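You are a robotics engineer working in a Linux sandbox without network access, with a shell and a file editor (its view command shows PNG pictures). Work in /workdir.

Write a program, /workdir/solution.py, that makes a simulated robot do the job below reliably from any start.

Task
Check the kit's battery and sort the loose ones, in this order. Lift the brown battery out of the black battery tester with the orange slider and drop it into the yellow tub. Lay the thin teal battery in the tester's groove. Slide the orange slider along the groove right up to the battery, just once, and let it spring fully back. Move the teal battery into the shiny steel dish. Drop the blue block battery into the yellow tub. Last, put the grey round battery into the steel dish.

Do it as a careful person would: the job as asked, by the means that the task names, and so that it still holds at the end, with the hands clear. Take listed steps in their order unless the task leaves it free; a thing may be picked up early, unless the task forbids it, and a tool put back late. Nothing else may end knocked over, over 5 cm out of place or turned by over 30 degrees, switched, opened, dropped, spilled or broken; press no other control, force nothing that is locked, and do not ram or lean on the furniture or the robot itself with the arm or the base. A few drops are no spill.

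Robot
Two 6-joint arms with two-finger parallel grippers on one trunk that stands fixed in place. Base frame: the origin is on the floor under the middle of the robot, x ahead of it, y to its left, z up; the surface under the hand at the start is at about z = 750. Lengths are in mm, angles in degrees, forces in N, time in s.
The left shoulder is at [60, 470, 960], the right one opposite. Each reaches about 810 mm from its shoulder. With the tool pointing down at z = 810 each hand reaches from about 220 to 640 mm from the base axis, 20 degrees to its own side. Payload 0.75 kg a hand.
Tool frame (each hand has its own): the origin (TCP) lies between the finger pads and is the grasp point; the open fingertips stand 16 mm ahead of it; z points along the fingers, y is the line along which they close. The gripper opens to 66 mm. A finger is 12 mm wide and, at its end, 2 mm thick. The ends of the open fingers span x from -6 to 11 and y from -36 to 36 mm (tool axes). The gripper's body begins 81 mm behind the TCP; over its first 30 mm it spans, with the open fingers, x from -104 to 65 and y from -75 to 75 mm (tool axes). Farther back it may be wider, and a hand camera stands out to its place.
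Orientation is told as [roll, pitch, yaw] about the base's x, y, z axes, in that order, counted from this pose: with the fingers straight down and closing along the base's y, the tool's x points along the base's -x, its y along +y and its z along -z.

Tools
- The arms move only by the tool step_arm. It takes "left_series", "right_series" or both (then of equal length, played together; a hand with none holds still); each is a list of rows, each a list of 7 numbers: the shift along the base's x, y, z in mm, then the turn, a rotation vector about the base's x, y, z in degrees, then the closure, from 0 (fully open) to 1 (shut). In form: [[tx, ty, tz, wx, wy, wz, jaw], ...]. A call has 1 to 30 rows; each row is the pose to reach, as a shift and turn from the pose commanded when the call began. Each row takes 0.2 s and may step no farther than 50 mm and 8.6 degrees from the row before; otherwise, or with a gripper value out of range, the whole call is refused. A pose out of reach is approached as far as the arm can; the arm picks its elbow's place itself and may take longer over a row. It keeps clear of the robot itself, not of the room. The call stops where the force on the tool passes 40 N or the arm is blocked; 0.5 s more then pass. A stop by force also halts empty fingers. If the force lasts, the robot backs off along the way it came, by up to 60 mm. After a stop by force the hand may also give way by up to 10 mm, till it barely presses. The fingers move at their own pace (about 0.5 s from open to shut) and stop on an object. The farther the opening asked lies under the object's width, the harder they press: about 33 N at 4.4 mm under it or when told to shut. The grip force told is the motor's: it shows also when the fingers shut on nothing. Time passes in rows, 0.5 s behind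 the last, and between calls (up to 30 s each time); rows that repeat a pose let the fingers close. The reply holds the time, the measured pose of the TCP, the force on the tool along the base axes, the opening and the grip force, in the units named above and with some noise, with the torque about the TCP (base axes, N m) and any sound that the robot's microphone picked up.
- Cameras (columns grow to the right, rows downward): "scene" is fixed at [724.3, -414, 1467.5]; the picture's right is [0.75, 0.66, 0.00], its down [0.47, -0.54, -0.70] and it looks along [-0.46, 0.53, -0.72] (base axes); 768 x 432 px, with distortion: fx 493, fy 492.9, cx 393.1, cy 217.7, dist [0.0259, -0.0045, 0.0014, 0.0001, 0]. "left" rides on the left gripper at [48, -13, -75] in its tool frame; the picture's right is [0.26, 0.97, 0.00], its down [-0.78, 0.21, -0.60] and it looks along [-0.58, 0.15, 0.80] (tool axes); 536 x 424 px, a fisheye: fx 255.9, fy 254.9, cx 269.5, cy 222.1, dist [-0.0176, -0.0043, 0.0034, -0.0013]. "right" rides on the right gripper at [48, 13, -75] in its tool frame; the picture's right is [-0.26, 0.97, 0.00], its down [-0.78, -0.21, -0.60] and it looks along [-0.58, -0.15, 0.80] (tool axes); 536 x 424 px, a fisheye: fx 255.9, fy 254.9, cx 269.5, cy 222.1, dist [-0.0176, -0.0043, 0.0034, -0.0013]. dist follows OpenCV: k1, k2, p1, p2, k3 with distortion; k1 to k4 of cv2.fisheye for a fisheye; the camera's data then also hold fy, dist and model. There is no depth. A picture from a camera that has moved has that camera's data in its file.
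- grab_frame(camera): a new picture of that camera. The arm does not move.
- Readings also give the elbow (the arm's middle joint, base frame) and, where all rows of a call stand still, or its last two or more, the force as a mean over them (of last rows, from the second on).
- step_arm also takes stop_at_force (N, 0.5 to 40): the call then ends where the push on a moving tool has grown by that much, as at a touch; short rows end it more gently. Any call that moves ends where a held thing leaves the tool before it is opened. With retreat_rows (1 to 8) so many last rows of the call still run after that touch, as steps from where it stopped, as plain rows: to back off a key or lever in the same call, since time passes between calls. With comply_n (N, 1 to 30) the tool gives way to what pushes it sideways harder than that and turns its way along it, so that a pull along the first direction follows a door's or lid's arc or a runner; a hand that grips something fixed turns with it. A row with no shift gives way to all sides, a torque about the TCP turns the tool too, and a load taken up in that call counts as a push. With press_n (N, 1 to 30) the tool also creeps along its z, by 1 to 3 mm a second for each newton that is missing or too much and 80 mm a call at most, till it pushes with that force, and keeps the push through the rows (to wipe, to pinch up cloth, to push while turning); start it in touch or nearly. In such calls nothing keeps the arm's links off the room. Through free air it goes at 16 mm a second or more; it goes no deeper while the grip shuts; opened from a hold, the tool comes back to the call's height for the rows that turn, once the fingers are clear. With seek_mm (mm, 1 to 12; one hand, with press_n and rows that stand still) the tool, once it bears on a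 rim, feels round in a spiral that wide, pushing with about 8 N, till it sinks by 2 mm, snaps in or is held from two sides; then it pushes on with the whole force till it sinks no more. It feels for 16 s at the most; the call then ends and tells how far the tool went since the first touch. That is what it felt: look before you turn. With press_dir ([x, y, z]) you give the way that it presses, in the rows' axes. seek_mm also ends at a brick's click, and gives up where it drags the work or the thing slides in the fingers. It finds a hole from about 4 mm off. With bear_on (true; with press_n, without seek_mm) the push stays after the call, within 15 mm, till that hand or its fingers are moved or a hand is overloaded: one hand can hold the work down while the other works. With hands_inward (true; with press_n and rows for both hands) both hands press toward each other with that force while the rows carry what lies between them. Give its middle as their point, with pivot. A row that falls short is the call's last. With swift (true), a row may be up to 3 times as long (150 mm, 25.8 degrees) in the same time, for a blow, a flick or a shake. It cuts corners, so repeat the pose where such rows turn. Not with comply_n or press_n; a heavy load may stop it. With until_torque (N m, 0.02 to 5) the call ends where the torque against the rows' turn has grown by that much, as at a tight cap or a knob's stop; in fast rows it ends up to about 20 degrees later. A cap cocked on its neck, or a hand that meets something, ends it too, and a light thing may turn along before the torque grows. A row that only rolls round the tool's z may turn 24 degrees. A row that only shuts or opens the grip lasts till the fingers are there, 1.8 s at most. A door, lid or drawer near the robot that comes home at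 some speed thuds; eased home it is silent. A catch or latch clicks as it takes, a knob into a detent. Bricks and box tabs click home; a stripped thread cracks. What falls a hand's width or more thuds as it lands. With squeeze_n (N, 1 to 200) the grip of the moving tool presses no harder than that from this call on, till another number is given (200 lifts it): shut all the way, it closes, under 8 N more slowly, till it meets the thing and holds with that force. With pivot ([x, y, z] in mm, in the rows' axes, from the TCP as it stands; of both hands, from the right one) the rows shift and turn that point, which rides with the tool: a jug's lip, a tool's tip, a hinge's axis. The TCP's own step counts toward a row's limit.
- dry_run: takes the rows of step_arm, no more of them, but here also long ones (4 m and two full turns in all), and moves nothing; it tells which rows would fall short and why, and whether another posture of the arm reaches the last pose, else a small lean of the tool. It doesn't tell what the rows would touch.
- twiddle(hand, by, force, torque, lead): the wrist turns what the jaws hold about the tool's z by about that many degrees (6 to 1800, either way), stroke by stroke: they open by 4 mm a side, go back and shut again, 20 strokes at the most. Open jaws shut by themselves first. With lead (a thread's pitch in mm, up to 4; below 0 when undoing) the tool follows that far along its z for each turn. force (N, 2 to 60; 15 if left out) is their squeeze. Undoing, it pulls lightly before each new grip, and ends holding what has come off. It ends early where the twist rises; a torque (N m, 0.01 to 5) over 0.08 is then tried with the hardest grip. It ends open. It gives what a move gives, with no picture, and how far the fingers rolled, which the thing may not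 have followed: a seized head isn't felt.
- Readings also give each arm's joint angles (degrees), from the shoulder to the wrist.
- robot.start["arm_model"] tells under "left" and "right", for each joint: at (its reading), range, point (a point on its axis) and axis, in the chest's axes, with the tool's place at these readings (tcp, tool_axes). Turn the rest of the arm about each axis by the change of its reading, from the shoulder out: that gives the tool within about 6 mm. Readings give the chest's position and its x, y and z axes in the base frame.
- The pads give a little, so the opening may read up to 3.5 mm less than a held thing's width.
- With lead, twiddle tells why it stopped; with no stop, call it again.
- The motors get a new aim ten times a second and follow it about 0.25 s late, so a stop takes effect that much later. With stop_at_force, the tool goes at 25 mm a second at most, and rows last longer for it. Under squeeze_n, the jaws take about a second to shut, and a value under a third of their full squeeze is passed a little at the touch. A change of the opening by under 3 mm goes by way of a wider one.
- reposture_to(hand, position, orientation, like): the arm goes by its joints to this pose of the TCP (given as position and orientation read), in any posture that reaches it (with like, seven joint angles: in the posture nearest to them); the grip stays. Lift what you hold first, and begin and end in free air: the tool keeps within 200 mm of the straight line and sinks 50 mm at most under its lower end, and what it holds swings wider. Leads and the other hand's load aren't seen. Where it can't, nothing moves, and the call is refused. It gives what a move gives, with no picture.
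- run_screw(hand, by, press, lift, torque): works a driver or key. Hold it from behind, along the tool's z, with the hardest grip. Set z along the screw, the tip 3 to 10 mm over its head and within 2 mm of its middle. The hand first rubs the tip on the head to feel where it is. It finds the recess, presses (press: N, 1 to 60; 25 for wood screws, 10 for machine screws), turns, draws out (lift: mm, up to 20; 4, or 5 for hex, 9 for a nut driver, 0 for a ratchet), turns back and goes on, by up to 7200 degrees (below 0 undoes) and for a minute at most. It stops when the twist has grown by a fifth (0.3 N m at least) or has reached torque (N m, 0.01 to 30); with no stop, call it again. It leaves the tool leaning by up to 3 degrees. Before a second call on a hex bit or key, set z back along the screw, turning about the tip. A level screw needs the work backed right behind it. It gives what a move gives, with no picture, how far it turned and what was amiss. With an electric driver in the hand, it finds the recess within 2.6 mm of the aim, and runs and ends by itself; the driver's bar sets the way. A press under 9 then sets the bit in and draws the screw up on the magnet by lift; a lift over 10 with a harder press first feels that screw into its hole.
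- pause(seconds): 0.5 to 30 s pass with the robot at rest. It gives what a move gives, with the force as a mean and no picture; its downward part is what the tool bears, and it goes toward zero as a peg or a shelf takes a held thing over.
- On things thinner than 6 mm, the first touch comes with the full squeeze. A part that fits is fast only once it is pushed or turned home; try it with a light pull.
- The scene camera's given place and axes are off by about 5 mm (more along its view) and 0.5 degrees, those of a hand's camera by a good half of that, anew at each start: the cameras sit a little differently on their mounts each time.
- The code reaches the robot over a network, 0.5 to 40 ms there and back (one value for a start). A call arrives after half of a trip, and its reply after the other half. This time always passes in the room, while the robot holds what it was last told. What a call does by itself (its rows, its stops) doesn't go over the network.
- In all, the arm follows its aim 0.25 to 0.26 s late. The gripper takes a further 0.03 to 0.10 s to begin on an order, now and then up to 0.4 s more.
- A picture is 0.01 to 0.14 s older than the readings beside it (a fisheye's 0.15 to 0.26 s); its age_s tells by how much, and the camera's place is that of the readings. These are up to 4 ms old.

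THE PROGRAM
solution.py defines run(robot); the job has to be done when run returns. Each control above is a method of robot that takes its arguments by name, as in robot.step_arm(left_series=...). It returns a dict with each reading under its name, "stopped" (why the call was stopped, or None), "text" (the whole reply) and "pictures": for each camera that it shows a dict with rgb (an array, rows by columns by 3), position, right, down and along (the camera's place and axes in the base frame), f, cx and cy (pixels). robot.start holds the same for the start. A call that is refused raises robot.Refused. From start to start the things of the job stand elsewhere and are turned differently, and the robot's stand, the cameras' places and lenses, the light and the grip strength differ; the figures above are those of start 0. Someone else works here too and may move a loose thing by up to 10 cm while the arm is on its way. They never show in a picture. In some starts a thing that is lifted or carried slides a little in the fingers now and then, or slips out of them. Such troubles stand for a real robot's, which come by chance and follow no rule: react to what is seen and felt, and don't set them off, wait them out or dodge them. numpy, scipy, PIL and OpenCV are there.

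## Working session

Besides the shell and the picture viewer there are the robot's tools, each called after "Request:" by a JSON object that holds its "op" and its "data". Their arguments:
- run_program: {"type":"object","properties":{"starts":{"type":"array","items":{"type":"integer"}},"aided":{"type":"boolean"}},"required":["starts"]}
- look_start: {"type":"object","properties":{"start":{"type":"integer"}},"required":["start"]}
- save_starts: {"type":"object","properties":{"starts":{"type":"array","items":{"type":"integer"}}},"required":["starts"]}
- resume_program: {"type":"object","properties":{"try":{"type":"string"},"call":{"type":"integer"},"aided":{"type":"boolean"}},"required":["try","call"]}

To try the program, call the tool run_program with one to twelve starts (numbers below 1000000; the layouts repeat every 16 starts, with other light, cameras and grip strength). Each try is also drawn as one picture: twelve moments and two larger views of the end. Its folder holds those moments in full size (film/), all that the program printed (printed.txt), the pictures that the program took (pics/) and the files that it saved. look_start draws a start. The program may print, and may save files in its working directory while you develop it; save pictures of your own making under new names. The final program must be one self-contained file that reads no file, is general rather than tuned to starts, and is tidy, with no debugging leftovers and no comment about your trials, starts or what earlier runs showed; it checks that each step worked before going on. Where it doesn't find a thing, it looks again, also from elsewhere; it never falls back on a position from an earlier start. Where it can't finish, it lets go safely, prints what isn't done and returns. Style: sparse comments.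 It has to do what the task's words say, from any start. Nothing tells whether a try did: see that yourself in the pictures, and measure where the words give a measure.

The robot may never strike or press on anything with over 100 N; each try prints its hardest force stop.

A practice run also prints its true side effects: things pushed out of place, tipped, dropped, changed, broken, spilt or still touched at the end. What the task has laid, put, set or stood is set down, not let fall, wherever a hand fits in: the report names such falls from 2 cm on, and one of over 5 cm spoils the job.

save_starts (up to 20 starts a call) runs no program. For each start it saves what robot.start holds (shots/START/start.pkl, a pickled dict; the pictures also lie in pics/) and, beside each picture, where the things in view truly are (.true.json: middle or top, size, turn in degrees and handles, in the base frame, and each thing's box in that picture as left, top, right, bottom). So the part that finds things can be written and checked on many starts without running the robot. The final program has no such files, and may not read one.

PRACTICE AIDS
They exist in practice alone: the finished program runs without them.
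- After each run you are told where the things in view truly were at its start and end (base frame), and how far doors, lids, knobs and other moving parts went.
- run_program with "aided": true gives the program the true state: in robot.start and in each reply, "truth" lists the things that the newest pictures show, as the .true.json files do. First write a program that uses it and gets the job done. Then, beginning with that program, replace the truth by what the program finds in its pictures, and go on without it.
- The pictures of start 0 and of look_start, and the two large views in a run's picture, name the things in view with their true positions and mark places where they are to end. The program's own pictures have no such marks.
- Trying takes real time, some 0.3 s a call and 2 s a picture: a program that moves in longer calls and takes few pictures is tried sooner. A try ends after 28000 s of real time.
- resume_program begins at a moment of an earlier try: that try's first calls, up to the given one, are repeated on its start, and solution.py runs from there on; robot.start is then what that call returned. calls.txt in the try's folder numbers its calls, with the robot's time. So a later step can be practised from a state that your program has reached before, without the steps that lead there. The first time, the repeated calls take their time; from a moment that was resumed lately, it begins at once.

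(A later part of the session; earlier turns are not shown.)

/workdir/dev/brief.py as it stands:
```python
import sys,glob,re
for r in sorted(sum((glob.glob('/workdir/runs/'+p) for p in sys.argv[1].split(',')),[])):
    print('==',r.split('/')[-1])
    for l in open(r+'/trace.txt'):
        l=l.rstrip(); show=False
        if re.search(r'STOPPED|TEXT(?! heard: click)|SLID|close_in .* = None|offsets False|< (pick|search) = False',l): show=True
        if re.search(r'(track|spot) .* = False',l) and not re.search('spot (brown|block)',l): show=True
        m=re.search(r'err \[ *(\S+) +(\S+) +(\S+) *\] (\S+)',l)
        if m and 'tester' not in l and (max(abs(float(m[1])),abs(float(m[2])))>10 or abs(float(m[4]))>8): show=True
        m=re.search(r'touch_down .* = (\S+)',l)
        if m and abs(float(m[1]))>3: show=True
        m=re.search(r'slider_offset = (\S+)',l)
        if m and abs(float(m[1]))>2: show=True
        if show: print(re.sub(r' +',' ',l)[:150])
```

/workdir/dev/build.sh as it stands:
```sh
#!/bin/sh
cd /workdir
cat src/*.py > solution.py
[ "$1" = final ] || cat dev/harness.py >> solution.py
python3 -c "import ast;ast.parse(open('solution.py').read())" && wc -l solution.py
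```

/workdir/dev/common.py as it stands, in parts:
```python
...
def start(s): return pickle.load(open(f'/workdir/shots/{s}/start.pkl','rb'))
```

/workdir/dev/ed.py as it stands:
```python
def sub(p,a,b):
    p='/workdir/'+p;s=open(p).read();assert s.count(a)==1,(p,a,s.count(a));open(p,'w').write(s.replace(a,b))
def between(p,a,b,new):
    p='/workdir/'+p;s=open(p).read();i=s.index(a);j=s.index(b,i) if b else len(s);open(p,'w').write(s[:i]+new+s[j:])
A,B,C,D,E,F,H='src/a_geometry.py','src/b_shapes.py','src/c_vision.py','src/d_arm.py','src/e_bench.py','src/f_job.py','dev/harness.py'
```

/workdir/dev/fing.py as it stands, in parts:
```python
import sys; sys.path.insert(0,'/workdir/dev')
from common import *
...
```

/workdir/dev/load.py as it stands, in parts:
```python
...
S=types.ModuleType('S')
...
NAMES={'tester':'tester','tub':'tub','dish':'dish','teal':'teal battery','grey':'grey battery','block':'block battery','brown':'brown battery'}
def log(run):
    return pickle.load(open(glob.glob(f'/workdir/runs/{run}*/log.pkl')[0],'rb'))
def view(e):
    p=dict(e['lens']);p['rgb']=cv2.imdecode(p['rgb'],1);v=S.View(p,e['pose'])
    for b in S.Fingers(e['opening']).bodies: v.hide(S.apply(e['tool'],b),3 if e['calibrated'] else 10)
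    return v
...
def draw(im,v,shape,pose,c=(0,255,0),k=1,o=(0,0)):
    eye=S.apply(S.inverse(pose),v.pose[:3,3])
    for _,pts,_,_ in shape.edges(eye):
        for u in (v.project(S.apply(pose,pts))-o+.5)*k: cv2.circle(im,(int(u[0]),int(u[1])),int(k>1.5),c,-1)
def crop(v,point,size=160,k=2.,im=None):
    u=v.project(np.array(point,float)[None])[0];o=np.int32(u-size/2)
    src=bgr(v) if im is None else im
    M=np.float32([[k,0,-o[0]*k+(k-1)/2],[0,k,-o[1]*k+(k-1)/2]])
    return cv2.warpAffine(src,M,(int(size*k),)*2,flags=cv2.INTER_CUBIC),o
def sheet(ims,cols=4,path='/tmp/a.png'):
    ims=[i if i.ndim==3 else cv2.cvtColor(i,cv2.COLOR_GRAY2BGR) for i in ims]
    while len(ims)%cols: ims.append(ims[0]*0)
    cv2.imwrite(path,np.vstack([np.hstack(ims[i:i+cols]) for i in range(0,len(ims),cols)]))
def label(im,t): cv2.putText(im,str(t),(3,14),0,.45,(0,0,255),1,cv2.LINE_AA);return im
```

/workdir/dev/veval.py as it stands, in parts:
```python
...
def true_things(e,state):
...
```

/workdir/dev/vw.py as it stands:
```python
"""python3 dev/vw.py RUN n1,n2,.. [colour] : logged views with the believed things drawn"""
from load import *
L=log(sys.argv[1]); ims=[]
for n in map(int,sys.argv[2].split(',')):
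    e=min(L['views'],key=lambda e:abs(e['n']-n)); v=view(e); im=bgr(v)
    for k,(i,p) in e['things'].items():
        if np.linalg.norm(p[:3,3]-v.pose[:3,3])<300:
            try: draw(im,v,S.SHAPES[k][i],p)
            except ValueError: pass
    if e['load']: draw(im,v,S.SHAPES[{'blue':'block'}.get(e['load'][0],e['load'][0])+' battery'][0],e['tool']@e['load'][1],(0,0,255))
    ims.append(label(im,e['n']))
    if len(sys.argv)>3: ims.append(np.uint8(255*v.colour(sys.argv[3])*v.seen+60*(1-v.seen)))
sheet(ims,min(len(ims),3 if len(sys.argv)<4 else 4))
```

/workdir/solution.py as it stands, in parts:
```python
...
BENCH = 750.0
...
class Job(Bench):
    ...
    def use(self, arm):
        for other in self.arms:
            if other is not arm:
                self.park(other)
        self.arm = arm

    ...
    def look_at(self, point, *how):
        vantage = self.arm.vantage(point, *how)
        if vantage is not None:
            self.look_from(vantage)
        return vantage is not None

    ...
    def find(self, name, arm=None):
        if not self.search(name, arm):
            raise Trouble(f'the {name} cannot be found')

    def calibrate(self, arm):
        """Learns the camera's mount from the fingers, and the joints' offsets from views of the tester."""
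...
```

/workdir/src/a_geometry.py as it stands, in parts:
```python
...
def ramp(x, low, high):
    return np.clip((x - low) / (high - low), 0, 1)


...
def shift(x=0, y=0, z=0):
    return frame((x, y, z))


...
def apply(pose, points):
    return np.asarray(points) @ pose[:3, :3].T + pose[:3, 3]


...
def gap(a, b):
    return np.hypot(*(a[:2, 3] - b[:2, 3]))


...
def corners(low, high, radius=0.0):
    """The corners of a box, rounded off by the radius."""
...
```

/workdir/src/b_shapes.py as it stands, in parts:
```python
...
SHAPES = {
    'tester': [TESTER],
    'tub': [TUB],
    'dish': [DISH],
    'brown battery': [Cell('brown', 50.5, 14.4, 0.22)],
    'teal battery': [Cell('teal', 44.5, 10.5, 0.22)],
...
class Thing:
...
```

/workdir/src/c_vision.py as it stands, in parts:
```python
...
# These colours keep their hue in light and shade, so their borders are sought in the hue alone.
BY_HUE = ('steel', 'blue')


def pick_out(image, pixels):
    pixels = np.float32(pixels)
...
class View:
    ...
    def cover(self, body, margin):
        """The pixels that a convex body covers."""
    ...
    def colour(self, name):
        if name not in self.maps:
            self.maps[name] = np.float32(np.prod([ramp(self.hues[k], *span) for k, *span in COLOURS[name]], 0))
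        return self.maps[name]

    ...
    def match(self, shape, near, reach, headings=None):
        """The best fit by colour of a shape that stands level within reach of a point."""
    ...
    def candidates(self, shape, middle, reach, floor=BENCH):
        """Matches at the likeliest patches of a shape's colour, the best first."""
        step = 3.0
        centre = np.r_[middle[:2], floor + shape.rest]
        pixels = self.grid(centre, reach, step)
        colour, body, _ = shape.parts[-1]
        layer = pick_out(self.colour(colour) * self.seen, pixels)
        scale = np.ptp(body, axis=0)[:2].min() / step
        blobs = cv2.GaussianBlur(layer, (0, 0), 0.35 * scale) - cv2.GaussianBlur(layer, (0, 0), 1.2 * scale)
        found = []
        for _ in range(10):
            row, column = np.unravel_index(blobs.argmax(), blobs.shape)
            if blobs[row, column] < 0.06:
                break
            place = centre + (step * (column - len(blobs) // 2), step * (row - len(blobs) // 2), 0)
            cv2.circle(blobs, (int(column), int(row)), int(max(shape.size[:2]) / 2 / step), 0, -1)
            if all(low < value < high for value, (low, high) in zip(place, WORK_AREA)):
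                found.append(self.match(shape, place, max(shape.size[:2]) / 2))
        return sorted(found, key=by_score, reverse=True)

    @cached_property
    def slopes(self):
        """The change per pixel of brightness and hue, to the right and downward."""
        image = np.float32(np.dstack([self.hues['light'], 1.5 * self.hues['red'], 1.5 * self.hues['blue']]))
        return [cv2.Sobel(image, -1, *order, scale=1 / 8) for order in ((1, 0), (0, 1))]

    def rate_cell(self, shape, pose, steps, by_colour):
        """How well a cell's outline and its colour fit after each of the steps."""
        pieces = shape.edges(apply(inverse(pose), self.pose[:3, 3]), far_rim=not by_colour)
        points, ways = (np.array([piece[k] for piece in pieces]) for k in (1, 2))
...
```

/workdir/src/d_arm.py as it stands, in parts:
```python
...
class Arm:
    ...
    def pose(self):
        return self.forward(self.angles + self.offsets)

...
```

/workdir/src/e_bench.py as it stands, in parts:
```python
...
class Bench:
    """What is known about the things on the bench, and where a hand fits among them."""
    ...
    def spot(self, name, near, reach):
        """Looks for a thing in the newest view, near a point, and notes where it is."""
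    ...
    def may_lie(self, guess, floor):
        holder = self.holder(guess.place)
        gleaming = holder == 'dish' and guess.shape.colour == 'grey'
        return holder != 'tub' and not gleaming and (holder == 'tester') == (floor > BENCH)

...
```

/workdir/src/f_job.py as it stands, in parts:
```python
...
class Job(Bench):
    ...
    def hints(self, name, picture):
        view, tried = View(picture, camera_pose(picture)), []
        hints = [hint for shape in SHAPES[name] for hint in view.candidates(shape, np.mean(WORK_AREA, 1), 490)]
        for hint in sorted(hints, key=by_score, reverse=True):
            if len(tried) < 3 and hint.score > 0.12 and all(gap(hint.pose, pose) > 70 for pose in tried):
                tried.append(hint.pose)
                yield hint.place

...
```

```bash
cd /workdir; python3 dev/brief.py '020*' | head -70; sed -n '/> bring block/,$p' runs/020_start15/trace.txt | cut -c1-150 | head -24; grep -c click runs/020*/trace.txt
```

```text
== 020_start10
 290.7 #171 track dish = False [0.0s]
 290.7 #171 spot dish = False [0.3s]
== 020_start11
 55.8 #26 spot dish = True <[583. 63.3 757.6] [73. 0. -0.]>0.89 err [14. 4.3 -0.4] -1 [0.5s]
 207.8 #127 track block battery = False [0.1s]
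 211.4 #129 close_in block battery = None [0.1s]
 211.4 #129 < pick = False
== 020_start13
 211.2 #130 track block battery = False [0.1s]
 214.8 #132 close_in block battery = None [0.2s]
 214.8 #132 < pick = False
 283.1 #176 touch_down <[504.3 37.4 768.1] [ 10. -12. -8.]> = 3.12 [ 2.9 -1.8 3.1 -0.4 -0.4 0.2] [0.0s]
== 020_start14
 55.8 #26 spot dish = True <[477.5 59.6 756. ] [72. 0. -0.]>0.90 err [-0.5 10.6 -2. ] 1 [0.6s]
 142.8 #83 track teal battery = True <[385.2 104.3 769.8] [88. 0. -0.]>0.69 err [10.2 -2.7 0.8] -3 [0.2s]
 270.7 #169 touch_down <[469.8 28.1 768.4] [-82. -1. -10.]> = 4.43 [ 0.9 -2.4 4.4 -0.7 0.3 -0.1] [0.0s]
== 020_start15
 56.0 #27 spot dish = True <[502.7 51.9 755.8] [81. 0. -0.]>0.85 err [10.7 6.9 -2.2] -1 [0.5s]
 66.9 #31 spot block battery = True <[664.5 423.4 758.4] [ 0. 0. -0.]>0.36 err [392.5 215.4 -15.6] 5 [3.2s]
 197.4 #121 touch_down <[486.3 61.8 772.2] [-38. -8. -6.]> = 3.34 [ 1.1 -1.2 3.3 -0.7 -0.2 0.3] [0.0s]
 208.7 #128 track block battery = True <[660.4 422.3 760.6] [ 1. 0. -0.]>0.70 err [388.4 214.3 -13.4] 6 [0.1s]
 213.7 #132 track block battery = True <[659.8 422.7 759.5] [ 1. 0. -0.]>0.82 err [387.8 214.7 -14.5] 6 [0.1s]
 217.3 #134 touch_down <[660.8 422.8 768.9] [ 1. -10. 0.]> = 6.84 [ 3.1 0.3 6.8 -0. -0.5 0.2] [0.0s]
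 221.4 #136 < pick = False
 225.2 #139 track block battery = True <[663.3 421.9 762.1] [ 1. 0. -0.]>0.83 err [391.3 213.9 -11.9] 6 [0.1s]
 230.1 #143 track block battery = True <[660. 421.8 760.7] [ 1. 0. -0.]>0.84 err [388. 213.8 -13.3] 6 [0.1s]
 234.0 #145 touch_down <[659.3 421.8 770.4] [ 1. -20. 0.]> = 6.29 [ 2. 0.1 6.3 -0.2 -0.4 0.3] [0.0s]
 238.1 #147 < pick = False
 241.4 #150 track block battery = True <[663.4 422.6 756. ] [ 1. 0. -0.]>0.79 err [391.4 214.6 -18. ] 6 [0.1s]
 247.8 #155 track block battery = True <[665.1 423.7 755.4] [ 1. 0. -0.]>0.70 err [393.1 215.7 -18.6] 6 [0.1s]
 251.5 #157 touch_down <[662.4 420. 770. ] [ 1. -20. 14.]> = 6.94 [ 0.6 -0.3 6.9 -0.1 -0.1 -0.6] [0.0s]
 255.5 #159 < pick = False
 257.1 #161 track block battery = True <[666.5 422.2 758.6] [ 1. 0. -0.]>0.75 err [394.5 214.2 -15.4] 6 [0.0s]
 261.9 #165 track block battery = True <[669. 423.4 756. ] [ 1. 0. -0.]>0.65 err [397. 215.4 -18. ] 6 [0.0s]
 265.7 #167 touch_down <[669.2 419.8 770.2] [ 1. -10. 14.]> = 5.80 [ 1.2 -0.7 5.8 -0.1 0.3 -0.5] [0.0s]
 269.9 #169 < pick = False
 274.2 #172 track block battery = True <[670.1 422.3 757.9] [ 0. 0. -0.]>0.85 err [398.1 214.3 -16.1] 5 [0.0s]
 279.2 #176 track block battery = True <[665.9 423.3 755.9] [ 0. 0. -0.]>0.79 err [393.9 215.3 -18.1] 5 [0.0s]
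 281.8 #179 track block battery = True <[666.3 422.9 755.9] [ 1. 0. -0.]>0.85 err [394.3 214.9 -18.1] 6 [0.1s]
 285.5 #181 touch_down <[661.3 419.2 770.6] [ 1. -28. 14.]> = 7.03 [ 1.6 -0.7 7. -0.1 -0.3 -0. ] [0.0s]
 289.6 #183 < pick = False
 299.4 #187 track block battery = True <[663. 422.9 756.8] [ 1. 0. -0.]>0.75 err [391. 214.9 -17.2] 6 [0.0s]
 304.3 #191 track block battery = True <[661.7 422.6 759.8] [ 1. 0. -0.]>0.84 err [389.7 214.6 -14.2] 6 [0.0s]
 314.4 #197 < pick = False
 315.9 #199 track block battery = True <[673. 438.6 755.5] [ 3. 0. -0.]>0.69 err [401. 230.6 -18.5] 8 [0.1s]
 325.7 #202 track block battery = True <[672.3 437.5 757. ] [ 4. 0. -0.]>0.88 err [400.3 229.5 -17. ] 9 [0.1s]
 331.1 #206 track block battery = True <[669.7 438.9 754.5] [ 4. 0. -0.]>0.80 err [397.7 230.9 -19.5] 9 [0.1s]
 334.7 #208 touch_down <[667.2 435.1 769.2] [ 4. -19. 15.]> = 8.24 [ 1. 0.2 8.2 0.1 -0.4 -0.2] [0.0s]
 338.8 #210 < pick = False
 341.9 #213 track block battery = True <[666.6 436.9 760.8] [ 4. 0. -0.]>0.72 err [394.6 228.9 -13.2] 9 [0.1s]
 347.0 #217 track block battery = True <[666.5 437.2 759.9] [ 4. 0. -0.]>0.80 err [394.5 229.2 -14.1] 9 [0.0s]
 350.5 #219 touch_down <[667.5 437.2 769.2] [ 4. -10. 1.]> = 6.57 [ 2.5 0. 6.6 -0.2 -0.4 0.4] [0.0s]
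 354.6 #221 < pick = False
 358.2 #224 track block battery = True <[670. 436.9 762.5] [ 5. 0. -0.]>0.77 err [398. 228.9 -11.5] 10 [0.1s]
 363.2 #228 track block battery = True <[665.8 437. 760.2] [ 5. 0. -0.]>0.83 err [393.8 229. -13.8] 10 [0.1s]
 367.1 #230 touch_down <[665. 436.9 770. ] [ 5. -20. 2.]> = 6.75 [ 3. -0.6 6.8 -0.4 -0.6 0.1] [0.0s]
 371.2 #232 < pick = False
 374.5 #235 track block battery = True <[671. 437.1 756.7] [ 5. 0. -0.]>0.78 err [399. 229.1 -17.3] 10 [0.1s]
 382.0 #240 track block battery = True <[672.7 437.7 757.1] [ 5. 0. -0.]>0.87 err [400.7 229.7 -16.9] 10 [0.0s]
 385.3 #242 touch_down <[669.2 435.9 769.5] [ 5. -27. 9.]> = 6.04 [ 1.9 -0.4 6. -0.3 -0.2 -0.3] [0.0s]
 389.4 #244 < pick = False
== 020_start8
 204.1 #126 > bring block battery tub
 204.1 #126  > pick block battery ((0 tub) (6 relay))
 204.1 #126     plan_pick block battery = (left <[665.5 423.4 767.7] [  0. -10.   0.]>)  [0.1s]
 208.7 #128     track block battery = True <[660.4 422.3 760.6] [ 1.  0. -0.]>0.70 err [388.4 214.3 -13.4] 6 [0.1s]
 208.7 #128     plan_pick block battery = (left <[661.4 422.4 769.9] [  1. -10.   0.]>)  [0.1s]
 208.7 #128     hover block battery = <[661.4 422.4 769.9] [  1. -10.   0.]>  [0.4s]
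 213.7 #132     track block battery = True <[659.8 422.7 759.5] [ 1.  0. -0.]>0.82 err [387.8 214.7 -14.5] 6 [0.1s]
 213.7 #132     close_in block battery = <[660.8 422.8 768.9] [  1. -10.   0.]>  [0.1s]
 217.3 #134     touch_down <[660.8 422.8 768.9] [  1. -10.   0.]> = 6.84 [ 3.1  0.3  6.8 -0.  -0.5  0.2] [0.0s]
 221.4 #136  < pick = False  
 221.4 #136  > pick block battery ((0 tub) (6 relay))
 221.4 #136     plan_pick block battery = (left <[659.  422.7 769.3] [  1. -20.   0.]>)  [0.3s]
 225.2 #139     track block battery = True <[663.3 421.9 762.1] [ 1.  0. -0.]>0.83 err [391.3 213.9 -11.9] 6 [0.1s]
 225.2 #139     plan_pick block battery = (left <[662.6 421.9 771.8] [  1. -20.   0.]>)  [0.2s]
 225.2 #139     hover block battery = <[662.6 421.9 771.8] [  1. -20.   0.]>  [0.6s]
 230.1 #143     track block battery = True <[660.  421.8 760.7] [ 1.  0. -0.]>0.84 err [388.  213.8 -13.3] 6 [0.1s]
 230.1 #143     close_in block battery = <[659.3 421.8 770.4] [  1. -20.   0.]>  [0.1s]
 234.0 #145     touch_down <[659.3 421.8 770.4] [  1. -20.   0.]> = 6.29 [ 2.   0.1  6.3 -0.2 -0.4  0.3] [0.0s]
 238.1 #147  < pick = False  
 238.1 #147  > pick block battery ((0 tub) (6 relay))
 238.1 #147     plan_pick block battery = (left <[660.2 418.3 774.9] [  1. -10.  14.]>)  [0.3s]
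 241.4 #150     track block battery = True <[663.4 422.6 756. ] [ 1.  0. -0.]>0.79 err [391.4 214.6 -18. ] 6 [0.1s]
 241.4 #150     plan_pick block battery = (left <[660.7 418.9 770.7] [  1. -20.  14.]>)  [0.2s]
 243.1 #151     hover block battery = <[660.7 418.9 770.7] [  1. -20.  14.]>  [0.6s]
runs/020_start10/trace.txt:1
runs/020_start11/trace.txt:1
runs/020_start13/trace.txt:1
runs/020_start14/trace.txt:1
runs/020_start15/trace.txt:1
runs/020_start8/trace.txt:1
```

```bash
cd /workdir; sed -n '/> search block/,/< search/p' runs/020_start15/trace.txt | head; python3 dev/vw.py 020_start15 31,132 blue; cp /tmp/a.png /tmp/b.png; python3 dev/vw.py 020_start11 127 blue;  cp /tmp/a.png /tmp/c.png; python3 dev/vw.py 020_start13 130 blue; python3 - <<'EOF'
import cv2,numpy as np
a,b,c=[cv2.imread('/tmp/%s.png'%k) for k in 'abc']
cv2.imwrite('/tmp/a.png',cv2.resize(np.vstack([b,np.hstack([c,a])]),None,fx=.85,fy=.85,interpolation=cv2.INTER_AREA))
EOF
ls runs/020_start15/pics | head -3; ls shots/15 shots/15/pics
```

```text
  56.0 #27  > search block battery None
  66.9 #31     spot block battery = True <[664.5 423.4 758.4] [ 0.  0. -0.]>0.36 err [392.5 215.4 -15.6] 5 [3.2s]
  66.9 #31  < search = True  
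000_left.json
000_left.png
000_right.json
shots/15:
pics
start.pkl

shots/15/pics:
000_left.json
000_left.png
000_left.true.json
000_right.json
000_right.png
000_right.true.json
000_scene.json
000_scene.png
000_scene.true.json
```

View /tmp/a.png

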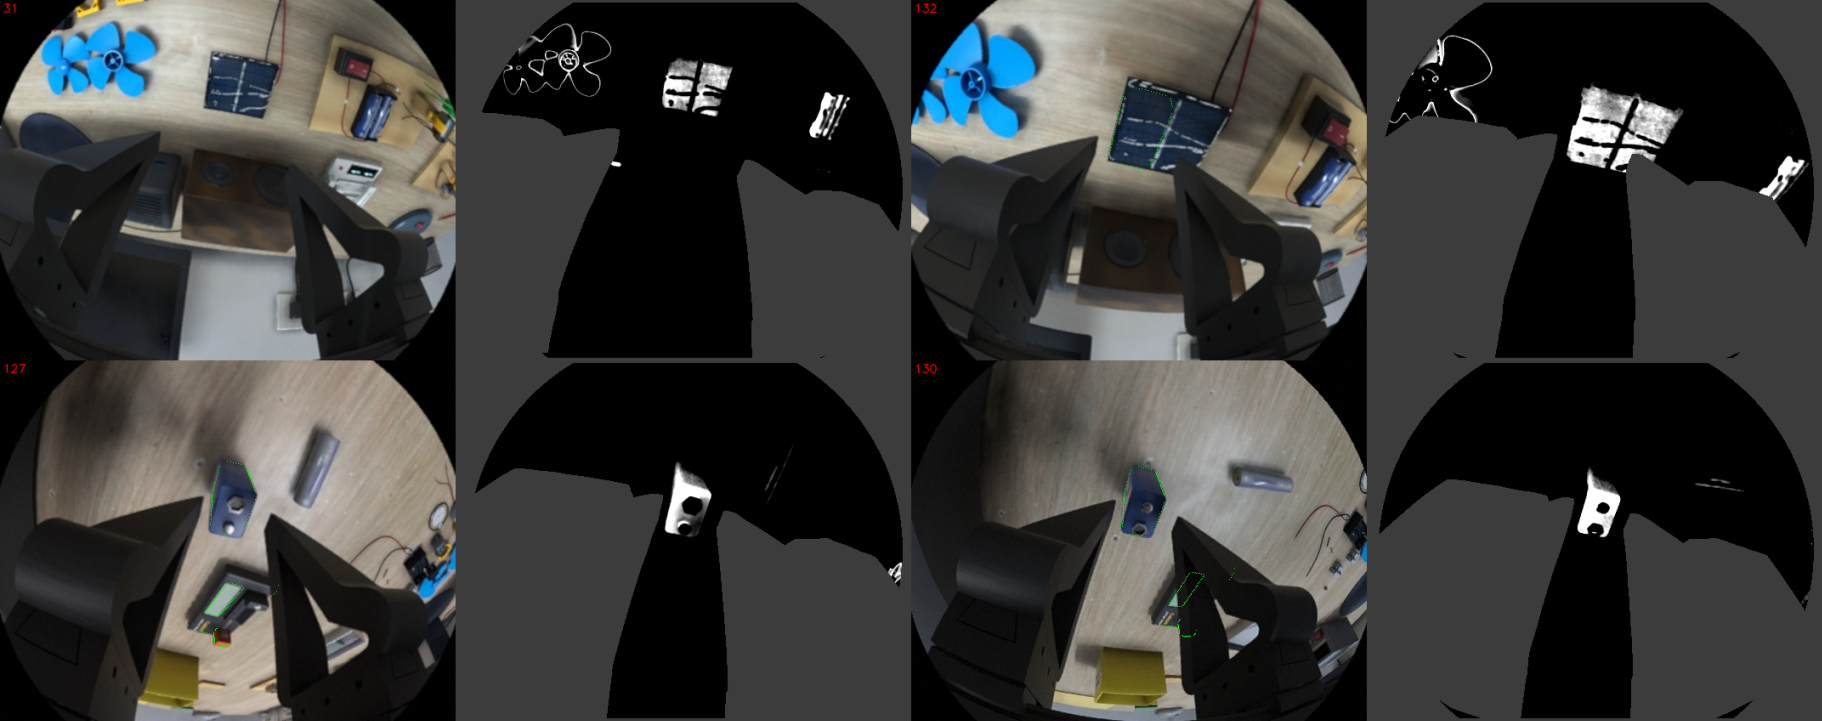

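```bash
cd /workdir; dev/build.sh; cat >> solution.py <<'EOF'
def _run(robot):
    job = Job(robot)
    for arm in job.arms: job.calibrate(arm)
    for name in ('tub',): job.find(name)
    for y, x in itertools.product((-350, -210, -70, 70, 210, 350, 470), (280, 440, 560, 660)):
        place = np.array([x, y, BENCH])
        job.use(job.arms[0] if y > 0 else job.arms[1])
        job.look_at(place, 110)
EOF
```

```text
1514 solution.py
```

Request:
{"op": "run_program", "data": {"starts": [15,20,37,50], "aided": true}}

```text
start 15: the program ran to its end; ended at 129 s after 86 calls; force stops 0; side effects: none; picture: runs/021_start15/film.png
truly, at the start (base frame, mm): double-a battery middle [370.0, 111.0, 771.0], turned -90.0 degrees; spent battery tub middle [345.0, -80.0, 785.0], turned -90.0 degrees; triple-a battery middle [549.0, 174.0, 755.0], turned -90.0 degrees; tester groove top [370.0, 111.0, 764.0], turned -90.0 degrees; tester slider middle [370.0, 78.0, 773.0], slid to -0.0 (shut 0.0, open 14.0); steel parts dish middle [492.0, 45.0, 758.0], turned 82.0 degrees; block battery middle [272.0, 208.0, 774.0], turned -95.0 degrees; rechargeable battery middle [373.0, 228.0, 757.0], turned -63.0 degrees; double-a battery middle [325.0, -80.0, 760.0], turned -82.0 degrees; triple-a battery middle [368.0, -74.0, 758.0], turned -86.0 degrees; triple-a battery middle [348.0, -83.0, 758.0], turned -99.0 degrees; battery tester middle [360.0, 110.0, 764.0], turned -90.0 degrees; drilled plywood offcut middle [465.0, -162.0, 754.0], turned -8.0 degrees; red holder lead middle [476.0, 236.0, 751.0]; test jig middle [595.0, -95.0, 764.0], turned -94.0 degrees; sprung jaw middle [601.0, -124.0, 767.0], slid to -0.0 (shut 0.0, open 3.0)
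truly, at the end (base frame, mm): double-a battery middle [370.0, 111.0, 771.0], turned -90.0 degrees; spent battery tub middle [345.0, -80.0, 785.0], turned -90.0 degrees; triple-a battery middle [549.0, 174.0, 755.0], turned -90.0 degrees; tester groove top [370.0, 111.0, 764.0], turned -90.0 degrees; tester slider middle [370.0, 78.0, 773.0], slid to -0.0 (shut 0.0, open 14.0); steel parts dish middle [492.0, 45.0, 758.0], turned 82.0 degrees; block battery middle [272.0, 208.0, 774.0], turned -95.0 degrees; rechargeable battery middle [373.0, 228.0, 757.0], turned -63.0 degrees; fan switch middle [613.0, 527.0, 776.0], turned to -14.0 degrees (shut -14.0, open 14.0); solar panel middle [670.0, 440.0, 752.0], turned -90.0 degrees; red panel lead middle [610.0, 464.0, 751.0]; double-a battery middle [654.0, 566.0, 768.0], turned -172.0 degrees; black panel lead middle [586.0, 455.0, 751.0]; double-a battery middle [648.0, 580.0, 768.0], turned 8.0 degrees; battery fan model middle [635.0, 585.0, 786.0], turned -82.0 degrees; speaker middle [807.0, 478.0, 785.0], turned -92.0 degrees
truly, parts that move: tester slider slides from 0 (shut) to 14 (open) mm: -0 at the start, -0 to -0 on the way, -0 at the end; sprung jaw slides from 0 (shut) to 3 (open) mm: -0 at the start, -0 to -0 on the way, -0 at the end; connector lever seven turns from 0 (shut) to 16 (open) degrees: -0 at the start, -0 to -0 on the way, -0 at the end; connector lever five turns from 0 (shut) to 16 (open) degrees: -0 at the start, -0 to -0 on the way, -0 at the end; round motor shaft turns from 0 (shut) to 360 (open) degrees: -0 at the start, -0 to -0 on the way, -0 at the end; connector lever eight turns from 0 (shut) to 16 (open) degrees: -0 at the start, -0 to -0 on the way, -0 at the end; screw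 drawer slides from 0 (shut) to 115 (open) mm: 0 at the start, 0 to 0 on the way, 0 at the end; led drawer slides from 0 (shut) to 115 (open) mm: 0 at the start, 0 to 0 on the way, 0 at the end

start 20: the program ran to its end; ended at 127 s after 86 calls; force stops 0; side effects: none; picture: runs/021_start20/film.png
truly, at the start (base frame, mm): double-a battery middle [420.0, 11.0, 771.0], turned -90.0 degrees; spent battery tub middle [395.0, -180.0, 785.0], turned -90.0 degrees; triple-a battery middle [599.0, 74.0, 755.0], turned -90.0 degrees; tester groove top [420.0, 11.0, 764.0], turned -90.0 degrees; tester slider middle [420.0, -22.0, 773.0], slid to -0.0 (shut 0.0, open 14.0); steel parts dish middle [517.0, -61.0, 758.0], turned 81.0 degrees; block battery middle [350.0, 93.0, 774.0], turned -9.0 degrees; rechargeable battery middle [410.0, 202.0, 757.0], turned -105.0 degrees; double-a battery middle [375.0, -180.0, 760.0], turned -82.0 degrees; triple-a battery middle [398.0, -183.0, 758.0], turned -99.0 degrees; triple-a battery middle [418.0, -174.0, 758.0], turned -86.0 degrees; battery tester middle [410.0, 10.0, 764.0], turned -90.0 degrees; drilled plywood offcut middle [515.0, -262.0, 754.0], turned -8.0 degrees; test jig middle [645.0, -195.0, 764.0], turned -94.0 degrees; sprung jaw middle [651.0, -224.0, 767.0], slid to -0.0 (shut 0.0, open 3.0); red holder lead middle [526.0, 136.0, 751.0]
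truly, at the end (base frame, mm): double-a battery middle [420.0, 11.0, 771.0], turned -90.0 degrees; spent battery tub middle [395.0, -180.0, 785.0], turned -90.0 degrees; triple-a battery middle [599.0, 74.0, 755.0], turned -90.0 degrees; tester groove top [420.0, 11.0, 764.0], turned -90.0 degrees; tester slider middle [420.0, -22.0, 773.0], slid to -0.0 (shut 0.0, open 14.0); steel parts dish middle [517.0, -61.0, 758.0], turned 81.0 degrees; block battery middle [350.0, 93.0, 774.0], turned -9.0 degrees; rechargeable battery middle [410.0, 202.0, 757.0], turned -105.0 degrees; propeller middle [639.0, 521.0, 810.0], turned -82.0 degrees; fan switch middle [663.0, 427.0, 776.0], turned to -14.0 degrees (shut -14.0, open 14.0); battery fan model middle [685.0, 485.0, 786.0], turned -82.0 degrees; double-a battery middle [698.0, 480.0, 768.0], turned 8.0 degrees; double-a battery middle [704.0, 466.0, 768.0], turned -172.0 degrees; red panel lead middle [660.0, 364.0, 751.0]; black panel lead middle [636.0, 355.0, 751.0]; solar panel middle [720.0, 340.0, 752.0], turned -90.0 degrees
truly, parts that move: tester slider slides from 0 (shut) to 14 (open) mm: -0 at the start, -0 to -0 on the way, -0 at the end; sprung jaw slides from 0 (shut) to 3 (open) mm: -0 at the start, -0 to -0 on the way, -0 at the end; connector lever seven turns from 0 (shut) to 16 (open) degrees: -0 at the start, -0 to -0 on the way, -0 at the end; holder second spring slides from 0 (shut) to 9 (open) mm: -0 at the start, -0 to -0 on the way, -0 at the end; connector lever five turns from 0 (shut) to 16 (open) degrees: -0 at the start, -0 to -0 on the way, -0 at the end; connector lever eight turns from 0 (shut) to 16 (open) degrees: -0 at the start, -0 to -0 on the way, -0 at the end; supply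 voltage dial turns from 0 (shut) to 150 (open) degrees: 0 at the start, 0 to 0 on the way, 0 at the end; supply power switch turns from -14 (shut) to 14 (open) degrees: -14 at the start, -14 to -14 on the way, -14 at the end

start 37: the program ran to its end; ended at 126 s after 86 calls; force stops 0; side effects: none; picture: runs/021_start37/film.png
truly, at the start (base frame, mm): double-a battery middle [370.0, 61.0, 771.0], turned -90.0 degrees; spent battery tub middle [345.0, -130.0, 785.0], turned -90.0 degrees; triple-a battery middle [549.0, 124.0, 755.0], turned -90.0 degrees; tester groove top [370.0, 61.0, 764.0], turned -90.0 degrees; tester slider middle [370.0, 28.0, 773.0], slid to -0.0 (shut 0.0, open 14.0); steel parts dish middle [475.0, -81.0, 758.0], turned 24.0 degrees; block battery middle [307.0, 145.0, 774.0], turned -27.0 degrees; rechargeable battery middle [357.0, 194.0, 757.0], turned 170.0 degrees; double-a battery middle [325.0, -130.0, 760.0], turned -82.0 degrees; triple-a battery middle [348.0, -133.0, 758.0], turned -99.0 degrees; triple-a battery middle [368.0, -124.0, 758.0], turned -86.0 degrees; drilled plywood offcut middle [465.0, -212.0, 754.0], turned -8.0 degrees; battery tester middle [360.0, 60.0, 764.0], turned -90.0 degrees; red holder lead middle [476.0, 186.0, 751.0]; test jig middle [595.0, -145.0, 764.0], turned -94.0 degrees; sprung jaw middle [601.0, -174.0, 767.0], slid to -0.0 (shut 0.0, open 3.0)
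truly, at the end (base frame, mm): double-a battery middle [370.0, 61.0, 771.0], turned -90.0 degrees; spent battery tub middle [345.0, -130.0, 785.0], turned -90.0 degrees; triple-a battery middle [549.0, 124.0, 755.0], turned -90.0 degrees; tester groove top [370.0, 61.0, 764.0], turned -90.0 degrees; tester slider middle [370.0, 28.0, 773.0], slid to -0.0 (shut 0.0, open 14.0); steel parts dish middle [475.0, -81.0, 758.0], turned 24.0 degrees; block battery middle [307.0, 145.0, 774.0], turned -27.0 degrees; rechargeable battery middle [357.0, 194.0, 757.0], turned 170.0 degrees; fan switch middle [613.0, 477.0, 776.0], turned to -14.0 degrees (shut -14.0, open 14.0); double-a battery middle [654.0, 516.0, 768.0], turned -172.0 degrees; double-a battery middle [648.0, 530.0, 768.0], turned 8.0 degrees; propeller middle [589.0, 571.0, 810.0], turned -82.0 degrees; battery fan model middle [635.0, 535.0, 786.0], turned -82.0 degrees; red panel lead middle [610.0, 415.0, 751.0]; black panel lead middle [586.0, 405.0, 751.0]; solar panel middle [670.0, 390.0, 752.0], turned -90.0 degrees
truly, parts that move: tester slider slides from 0 (shut) to 14 (open) mm: -0 at the start, -0 to -0 on the way, -0 at the end; sprung jaw slides from 0 (shut) to 3 (open) mm: -0 at the start, -0 to -0 on the way, -0 at the end; connector lever seven turns from 0 (shut) to 16 (open) degrees: -0 at the start, -0 to -0 on the way, -0 at the end; connector lever five turns from 0 (shut) to 16 (open) degrees: -0 at the start, -0 to -0 on the way, -0 at the end; holder second spring slides from 0 (shut) to 9 (open) mm: -0 at the start, -0 to -0 on the way, -0 at the end; dynamo crank turns from 0 (shut) to 360 (open) degrees: 0 at the start, 0 to 0 on the way, 0 at the end; connector lever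 eight turns from 0 (shut) to 16 (open) degrees: -0 at the start, -0 to -0 on the way, -0 at the end; supply voltage dial turns from 0 (shut) to 150 (open) degrees: 0 at the start, 0 to 0 on the way, 0 at the end

start 50: the program ran to its end; ended at 127 s after 83 calls; force stops 0; side effects: none; picture: runs/021_start50/film.png
truly, at the start (base frame, mm): double-a battery middle [370.0, 111.0, 771.0], turned -90.0 degrees; spent battery tub middle [345.0, -80.0, 785.0], turned -90.0 degrees; triple-a battery middle [549.0, 174.0, 755.0], turned -90.0 degrees; tester groove top [370.0, 111.0, 764.0], turned -90.0 degrees; tester slider middle [370.0, 78.0, 773.0], slid to -0.0 (shut 0.0, open 14.0); steel parts dish middle [478.0, 45.0, 758.0], turned 119.0 degrees; block battery middle [295.0, 188.0, 774.0], turned 122.0 degrees; rechargeable battery middle [345.0, 354.0, 757.0], turned -53.0 degrees; double-a battery middle [325.0, -80.0, 760.0], turned -82.0 degrees; triple-a battery middle [348.0, -83.0, 758.0], turned -99.0 degrees; triple-a battery middle [368.0, -74.0, 758.0], turned -86.0 degrees; battery tester middle [360.0, 110.0, 764.0], turned -90.0 degrees; red holder lead middle [476.0, 236.0, 751.0]; drilled plywood offcut middle [465.0, -162.0, 754.0], turned -8.0 degrees; black holder lead middle [505.0, 214.0, 751.0]; large pulley middle [515.0, 306.0, 751.0], turned -103.0 degrees
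truly, at the end (base frame, mm): double-a battery middle [370.0, 111.0, 771.0], turned -90.0 degrees; spent battery tub middle [345.0, -80.0, 785.0], turned -90.0 degrees; triple-a battery middle [549.0, 174.0, 755.0], turned -90.0 degrees; tester groove top [370.0, 111.0, 764.0], turned -90.0 degrees; tester slider middle [370.0, 78.0, 773.0], slid to -0.0 (shut 0.0, open 14.0); steel parts dish middle [478.0, 45.0, 758.0], turned 119.0 degrees; rechargeable battery middle [345.0, 354.0, 757.0], turned -53.0 degrees; fan switch middle [613.0, 527.0, 776.0], turned to -14.0 degrees (shut -14.0, open 14.0); solar panel middle [670.0, 440.0, 752.0], turned -90.0 degrees; red panel lead middle [610.0, 465.0, 751.0]; black panel lead middle [586.0, 455.0, 751.0]; double-a battery middle [654.0, 566.0, 768.0], turned -172.0 degrees; double-a battery middle [648.0, 580.0, 768.0], turned 8.0 degrees; battery fan model middle [635.0, 585.0, 786.0], turned -82.0 degrees; propeller middle [589.0, 621.0, 810.0], turned -82.0 degrees; speaker middle [807.0, 478.0, 785.0], turned -92.0 degrees
truly, parts that move: tester slider slides from 0 (shut) to 14 (open) mm: -0 at the start, -0 to -0 on the way, -0 at the end; holder second spring slides from 0 (shut) to 9 (open) mm: -0 at the start, -0 to -0 on the way, -0 at the end; connector lever seven turns from 0 (shut) to 16 (open) degrees: -0 at the start, -0 to -0 on the way, -0 at the end; connector lever five turns from 0 (shut) to 16 (open) degrees: -0 at the start, -0 to -0 on the way, -0 at the end; connector lever eight turns from 0 (shut) to 16 (open) degrees: -0 at the start, -0 to -0 on the way, -0 at the end; round motor shaft turns from 0 (shut) to 360 (open) degrees: -0 at the start, -0 to -0 on the way, -0 at the end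; connector lever six turns from 0 (shut) to 16 (open) degrees: -0 at the start, -0 to -0 on the way, -0 at the end; sprung jaw slides from 0 (shut) to 3 (open) mm: -0 at the start, -0 to -0 on the way, -0 at the end
```

```bash
cd /workdir; cat > dev/sweep.py <<'EOF'
"""positives and false positives of spot on bench sweeps: python3 dev/sweep.py NAME[,NAME]"""
from veval import *
from multiprocessing import Pool
def one(a):
    key,r=a; name=NAMES[key]; out=[]; pos=[]
    for sh in S.SHAPES[name]: sh.least=0.05
    L=pickle.load(open(r+'/log.pkl','rb')); state={}
    for e in L['views']:
        if e['n']<30: true_things(e,state)
    for e in L['views'][-28:]:
        v=view(e); b=S.Bench([]); b.view=v
        b.things={k2:S.Thing(S.SHAPES[k2][i],p) for k2,(i,p) in e['things'].items() if k2 in S.HOLDERS and k2!=name}
        if name!='dish' and 'dish' in state: b.things['dish']=S.Thing(S.DISH,state['dish'].pose)
        tool=e['tool']; near=tool[:3,3]+tool[:3,2]*(tool[2,3]-750)/-tool[2,2]
        if b.spot(name,near,130):
            t=b.things[name]; true=state.get(name)
            if key=='brown': true=b.things['tester']
            if key=='teal': true=S.Thing(None,b.things['tester'].pose.copy()); true.pose[:2,3]+=(179,63)
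            if true is None or S.gap(t.pose,true.pose)>25:
                im,o=crop(v,t.place,100 if name not in S.HOLDERS else 250,2 if name not in S.HOLDERS else .8); draw(im,v,t.shape,t.pose,(0,255,0),2 if name not in S.HOLDERS else .8,o)
                out.append((t.score,r[-7:],e['n'],label(im,'%s %.2f'%(key,t.score)),t.place))
            else: pos.append(round(float(t.score),2))
    return out,pos
if __name__=='__main__':
    ims=[]
    for key in sys.argv[1].split(','):
        with Pool(2) as p: res=p.map(one,[(key,r) for r in sorted(glob.glob('/workdir/runs/021*'))])
        out=sorted(sum((r[0] for r in res),[]),key=lambda x:-x[0])[:7]
        print(key,'pos',[r[1] for r in res],'\n   neg',['%.2f %s'%(o[0],o[4].round().astype(int)[:2]) for o in out])
        ims+=[o[3] for o in out]+[np.zeros((200,200,3),np.uint8)]*(7-len(out))
    sheet(ims,7,'/tmp/neg.png')
EOF
OMP_NUM_THREADS=1 timeout 570 python3 dev/sweep.py block,grey,teal,brown,dish,tub
```

```text
block pos [[0.77], [0.47, 0.42, 0.31, 0.59, 0.73], [0.43, 0.34, 0.1], [0.86, 0.43]] 
   neg ['0.52 [668 454]', '0.49 [679 371]', '0.45 [671 454]', '0.45 [712 469]', '0.42 [675 371]', '0.42 [667 423]', '0.39 [669 516]']
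grey pos [[0.5, 0.47, 0.42, 0.54], [0.41, 0.41, 0.53, 0.49, 0.54], [0.5, 0.53, 0.54], [0.54, 0.13]] 
   neg ['0.40 [345 134]', '0.27 [346 112]', '0.26 [684 430]', '0.25 [679 411]', '0.24 [570 277]', '0.23 [361  15]', '0.23 [636 477]']
teal pos [[0.46, 0.46, 0.51, 0.44], [0.43, 0.53, 0.49, 0.37], [0.51, 0.5, 0.51, 0.42, 0.19], [0.47, 0.43, 0.53, 0.5]] 
   neg ['0.18 [675 241]', '0.10 [ 600 -114]', '0.08 [ 620 -118]']
brown pos [[0.14, 0.36], [0.18, 0.16, 0.23, 0.31], [0.15, 0.4, 0.09, 0.3], [0.27, 0.34, 0.18, 0.4]] 
   neg ['0.26 [679 450]', '0.25 [634 498]', '0.23 [634 486]', '0.20 [677 462]', '0.19 [694 -79]', '0.18 [721 -51]', '0.18 [362  94]']
dish pos [[0.96, 0.91, 0.6, 0.85, 0.89], [0.57, 0.89, 0.19, 0.76, 0.82], [0.36, 0.96, 0.49, 0.71, 0.63], [0.8, 0.91, 0.71, 0.7, 0.91]] 
   neg ['0.41 [503 -87]', '0.22 [398  65]', '0.22 [315 112]', '0.18 [160  76]', '0.15 [318 113]', '0.15 [428   1]', '0.13 [ 355 -317]']
tub pos [[0.85, 0.65, 0.56, 0.74, 0.33], [0.53, 0.2, 0.73, 0.84, 0.77, 0.38], [0.74, 0.58, 0.68, 0.8], [0.91, 0.63, 0.51, 0.78, 0.09]] 
   neg ['0.52 [ 363 -423]', '0.48 [ 362 -426]', '0.24 [ 243 -413]', '0.23 [ 242 -413]', '0.20 [ 252 -470]', '0.15 [ 350 -108]']
```

View /tmp/neg.png

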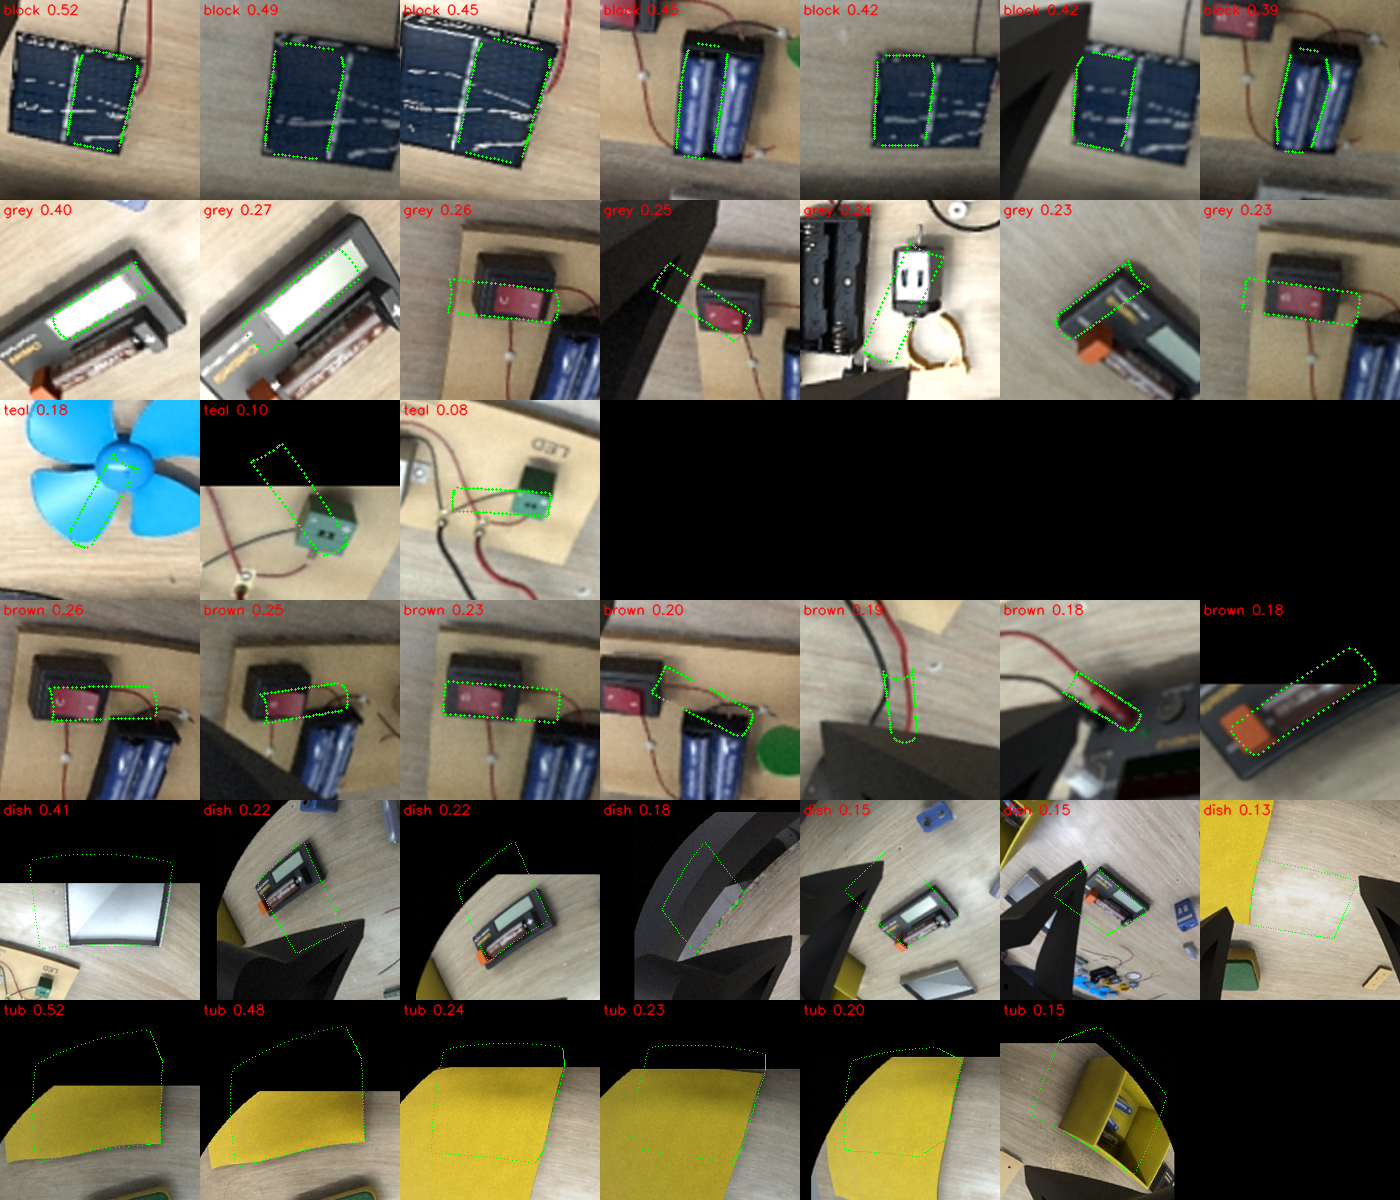

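```bash
cd /workdir; cat > dev/hints.py <<'EOF'
"""rank of the true thing among the scene hints"""
from veval import *
from multiprocessing import Pool
def one(s):
    st=pickle.load(open(f'/workdir/shots/{s}/start.pkl','rb')); tr=json.load(open(f'/workdir/shots/{s}/pics/000_scene.true.json'))
    tr=tr if isinstance(tr,list) else tr.get('things',tr)
    state=true_things(dict(truth=tr,n=0),{}); out={}
    if 'tester' in state:
        state['teal battery']=S.Thing(None,S.shift(179,63)@state['tester'].pose)
    class R: start=st
    job=S.Job(R)
    for name in ('tester','tub','dish','block battery','teal battery','grey battery'):
        hs=list(job.hints(name,st['pictures']['scene']))
        t=state.get(name)
        out[name]=('hid' if t is None else next((i for i,h in enumerate(hs) if np.hypot(*(h-t.place)[:2])<45),'-'), hs[0][:2].round().astype(int).tolist() if hs else None)
    return s,out
if __name__=='__main__':
    with Pool(2) as p: res=p.map(one,range(56))
    for name in res[0][1]:
        print(name,[(s,)+o[name] for s,o in res if o[name][0]!=0])
EOF
OMP_NUM_THREADS=1 timeout 570 python3 dev/hints.py
```

```text
tester []
tub [(31, 1, [288, -415])]
dish []
block battery [(15, 1, [663, 431]), (24, 1, [700, 447]), (30, 2, [647, 456])]
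teal battery []
grey battery []
```

```bash
cd /workdir; cat > /tmp/e.py <<'EOF'
import sys; sys.path.insert(0,'/workdir/dev')
from ed import *
sub(C,'''                found.append(self.match(shape, place, max(shape.size[:2]) / 2))
        return sorted(found, key=by_score, reverse=True)
''','''                found.append(self.match(shape, place, max(shape.size[:2]) / 2))
                if colour in VIVID:
                    found[-1].score *= self.apart(found[-1])
        return sorted(found, key=by_score, reverse=True)

    def apart(self, thing):
        """1 if a match stands alone, 0 if it is a piece of something larger of its colour."""
        half = thing.shape.size / 2
        inner, outer = (self.cover(apply(thing.pose, corners(-half - margin, half + margin)), 1) for margin in (2, 12))
        ring = self.seen * (outer & ~inner)
        return ramp((ring * self.colour(thing.shape.colour)).sum() / max(1, ring.sum()), 0.14, 0.04)
''')
sub(C,"BY_HUE = ('steel', 'blue')\n","BY_HUE = ('steel', 'blue')\n# Gleam and shadow never take on these colours.\nVIVID = ('yellow', 'blue')\n")
sub(E,"gleaming = holder == 'dish' and guess.shape.colour == 'grey'","gleaming = holder and guess.shape.colour == 'grey'")
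EOF
python3 /tmp/e.py; OMP_NUM_THREADS=1 timeout 570 python3 dev/sweep.py block,tub;  OMP_NUM_THREADS=1 timeout 570 python3 dev/hints.py
```

```text
block pos [[0.77], [0.47, 0.42, 0.31, 0.59, 0.73], [0.43, 0.34, 0.1], [0.86, 0.43]] 
   neg ['0.37 [675 371]', '0.35 [705 474]', '0.34 [704 468]', '0.33 [708 355]', '0.33 [658 453]', '0.30 [669 516]', '0.28 [706 355]']
tub pos [[0.85, 0.65, 0.56, 0.74, 0.33], [0.53, 0.2, 0.73, 0.83, 0.77, 0.38], [0.74, 0.58, 0.68, 0.8], [0.91, 0.63, 0.51, 0.78, 0.09]] 
   neg ['0.52 [ 363 -423]', '0.47 [ 362 -426]', '0.15 [ 350 -108]']
tester []
tub []
dish []
block battery [(15, 1, [663, 431]), (30, 2, [647, 456])]
teal battery []
grey battery []
```

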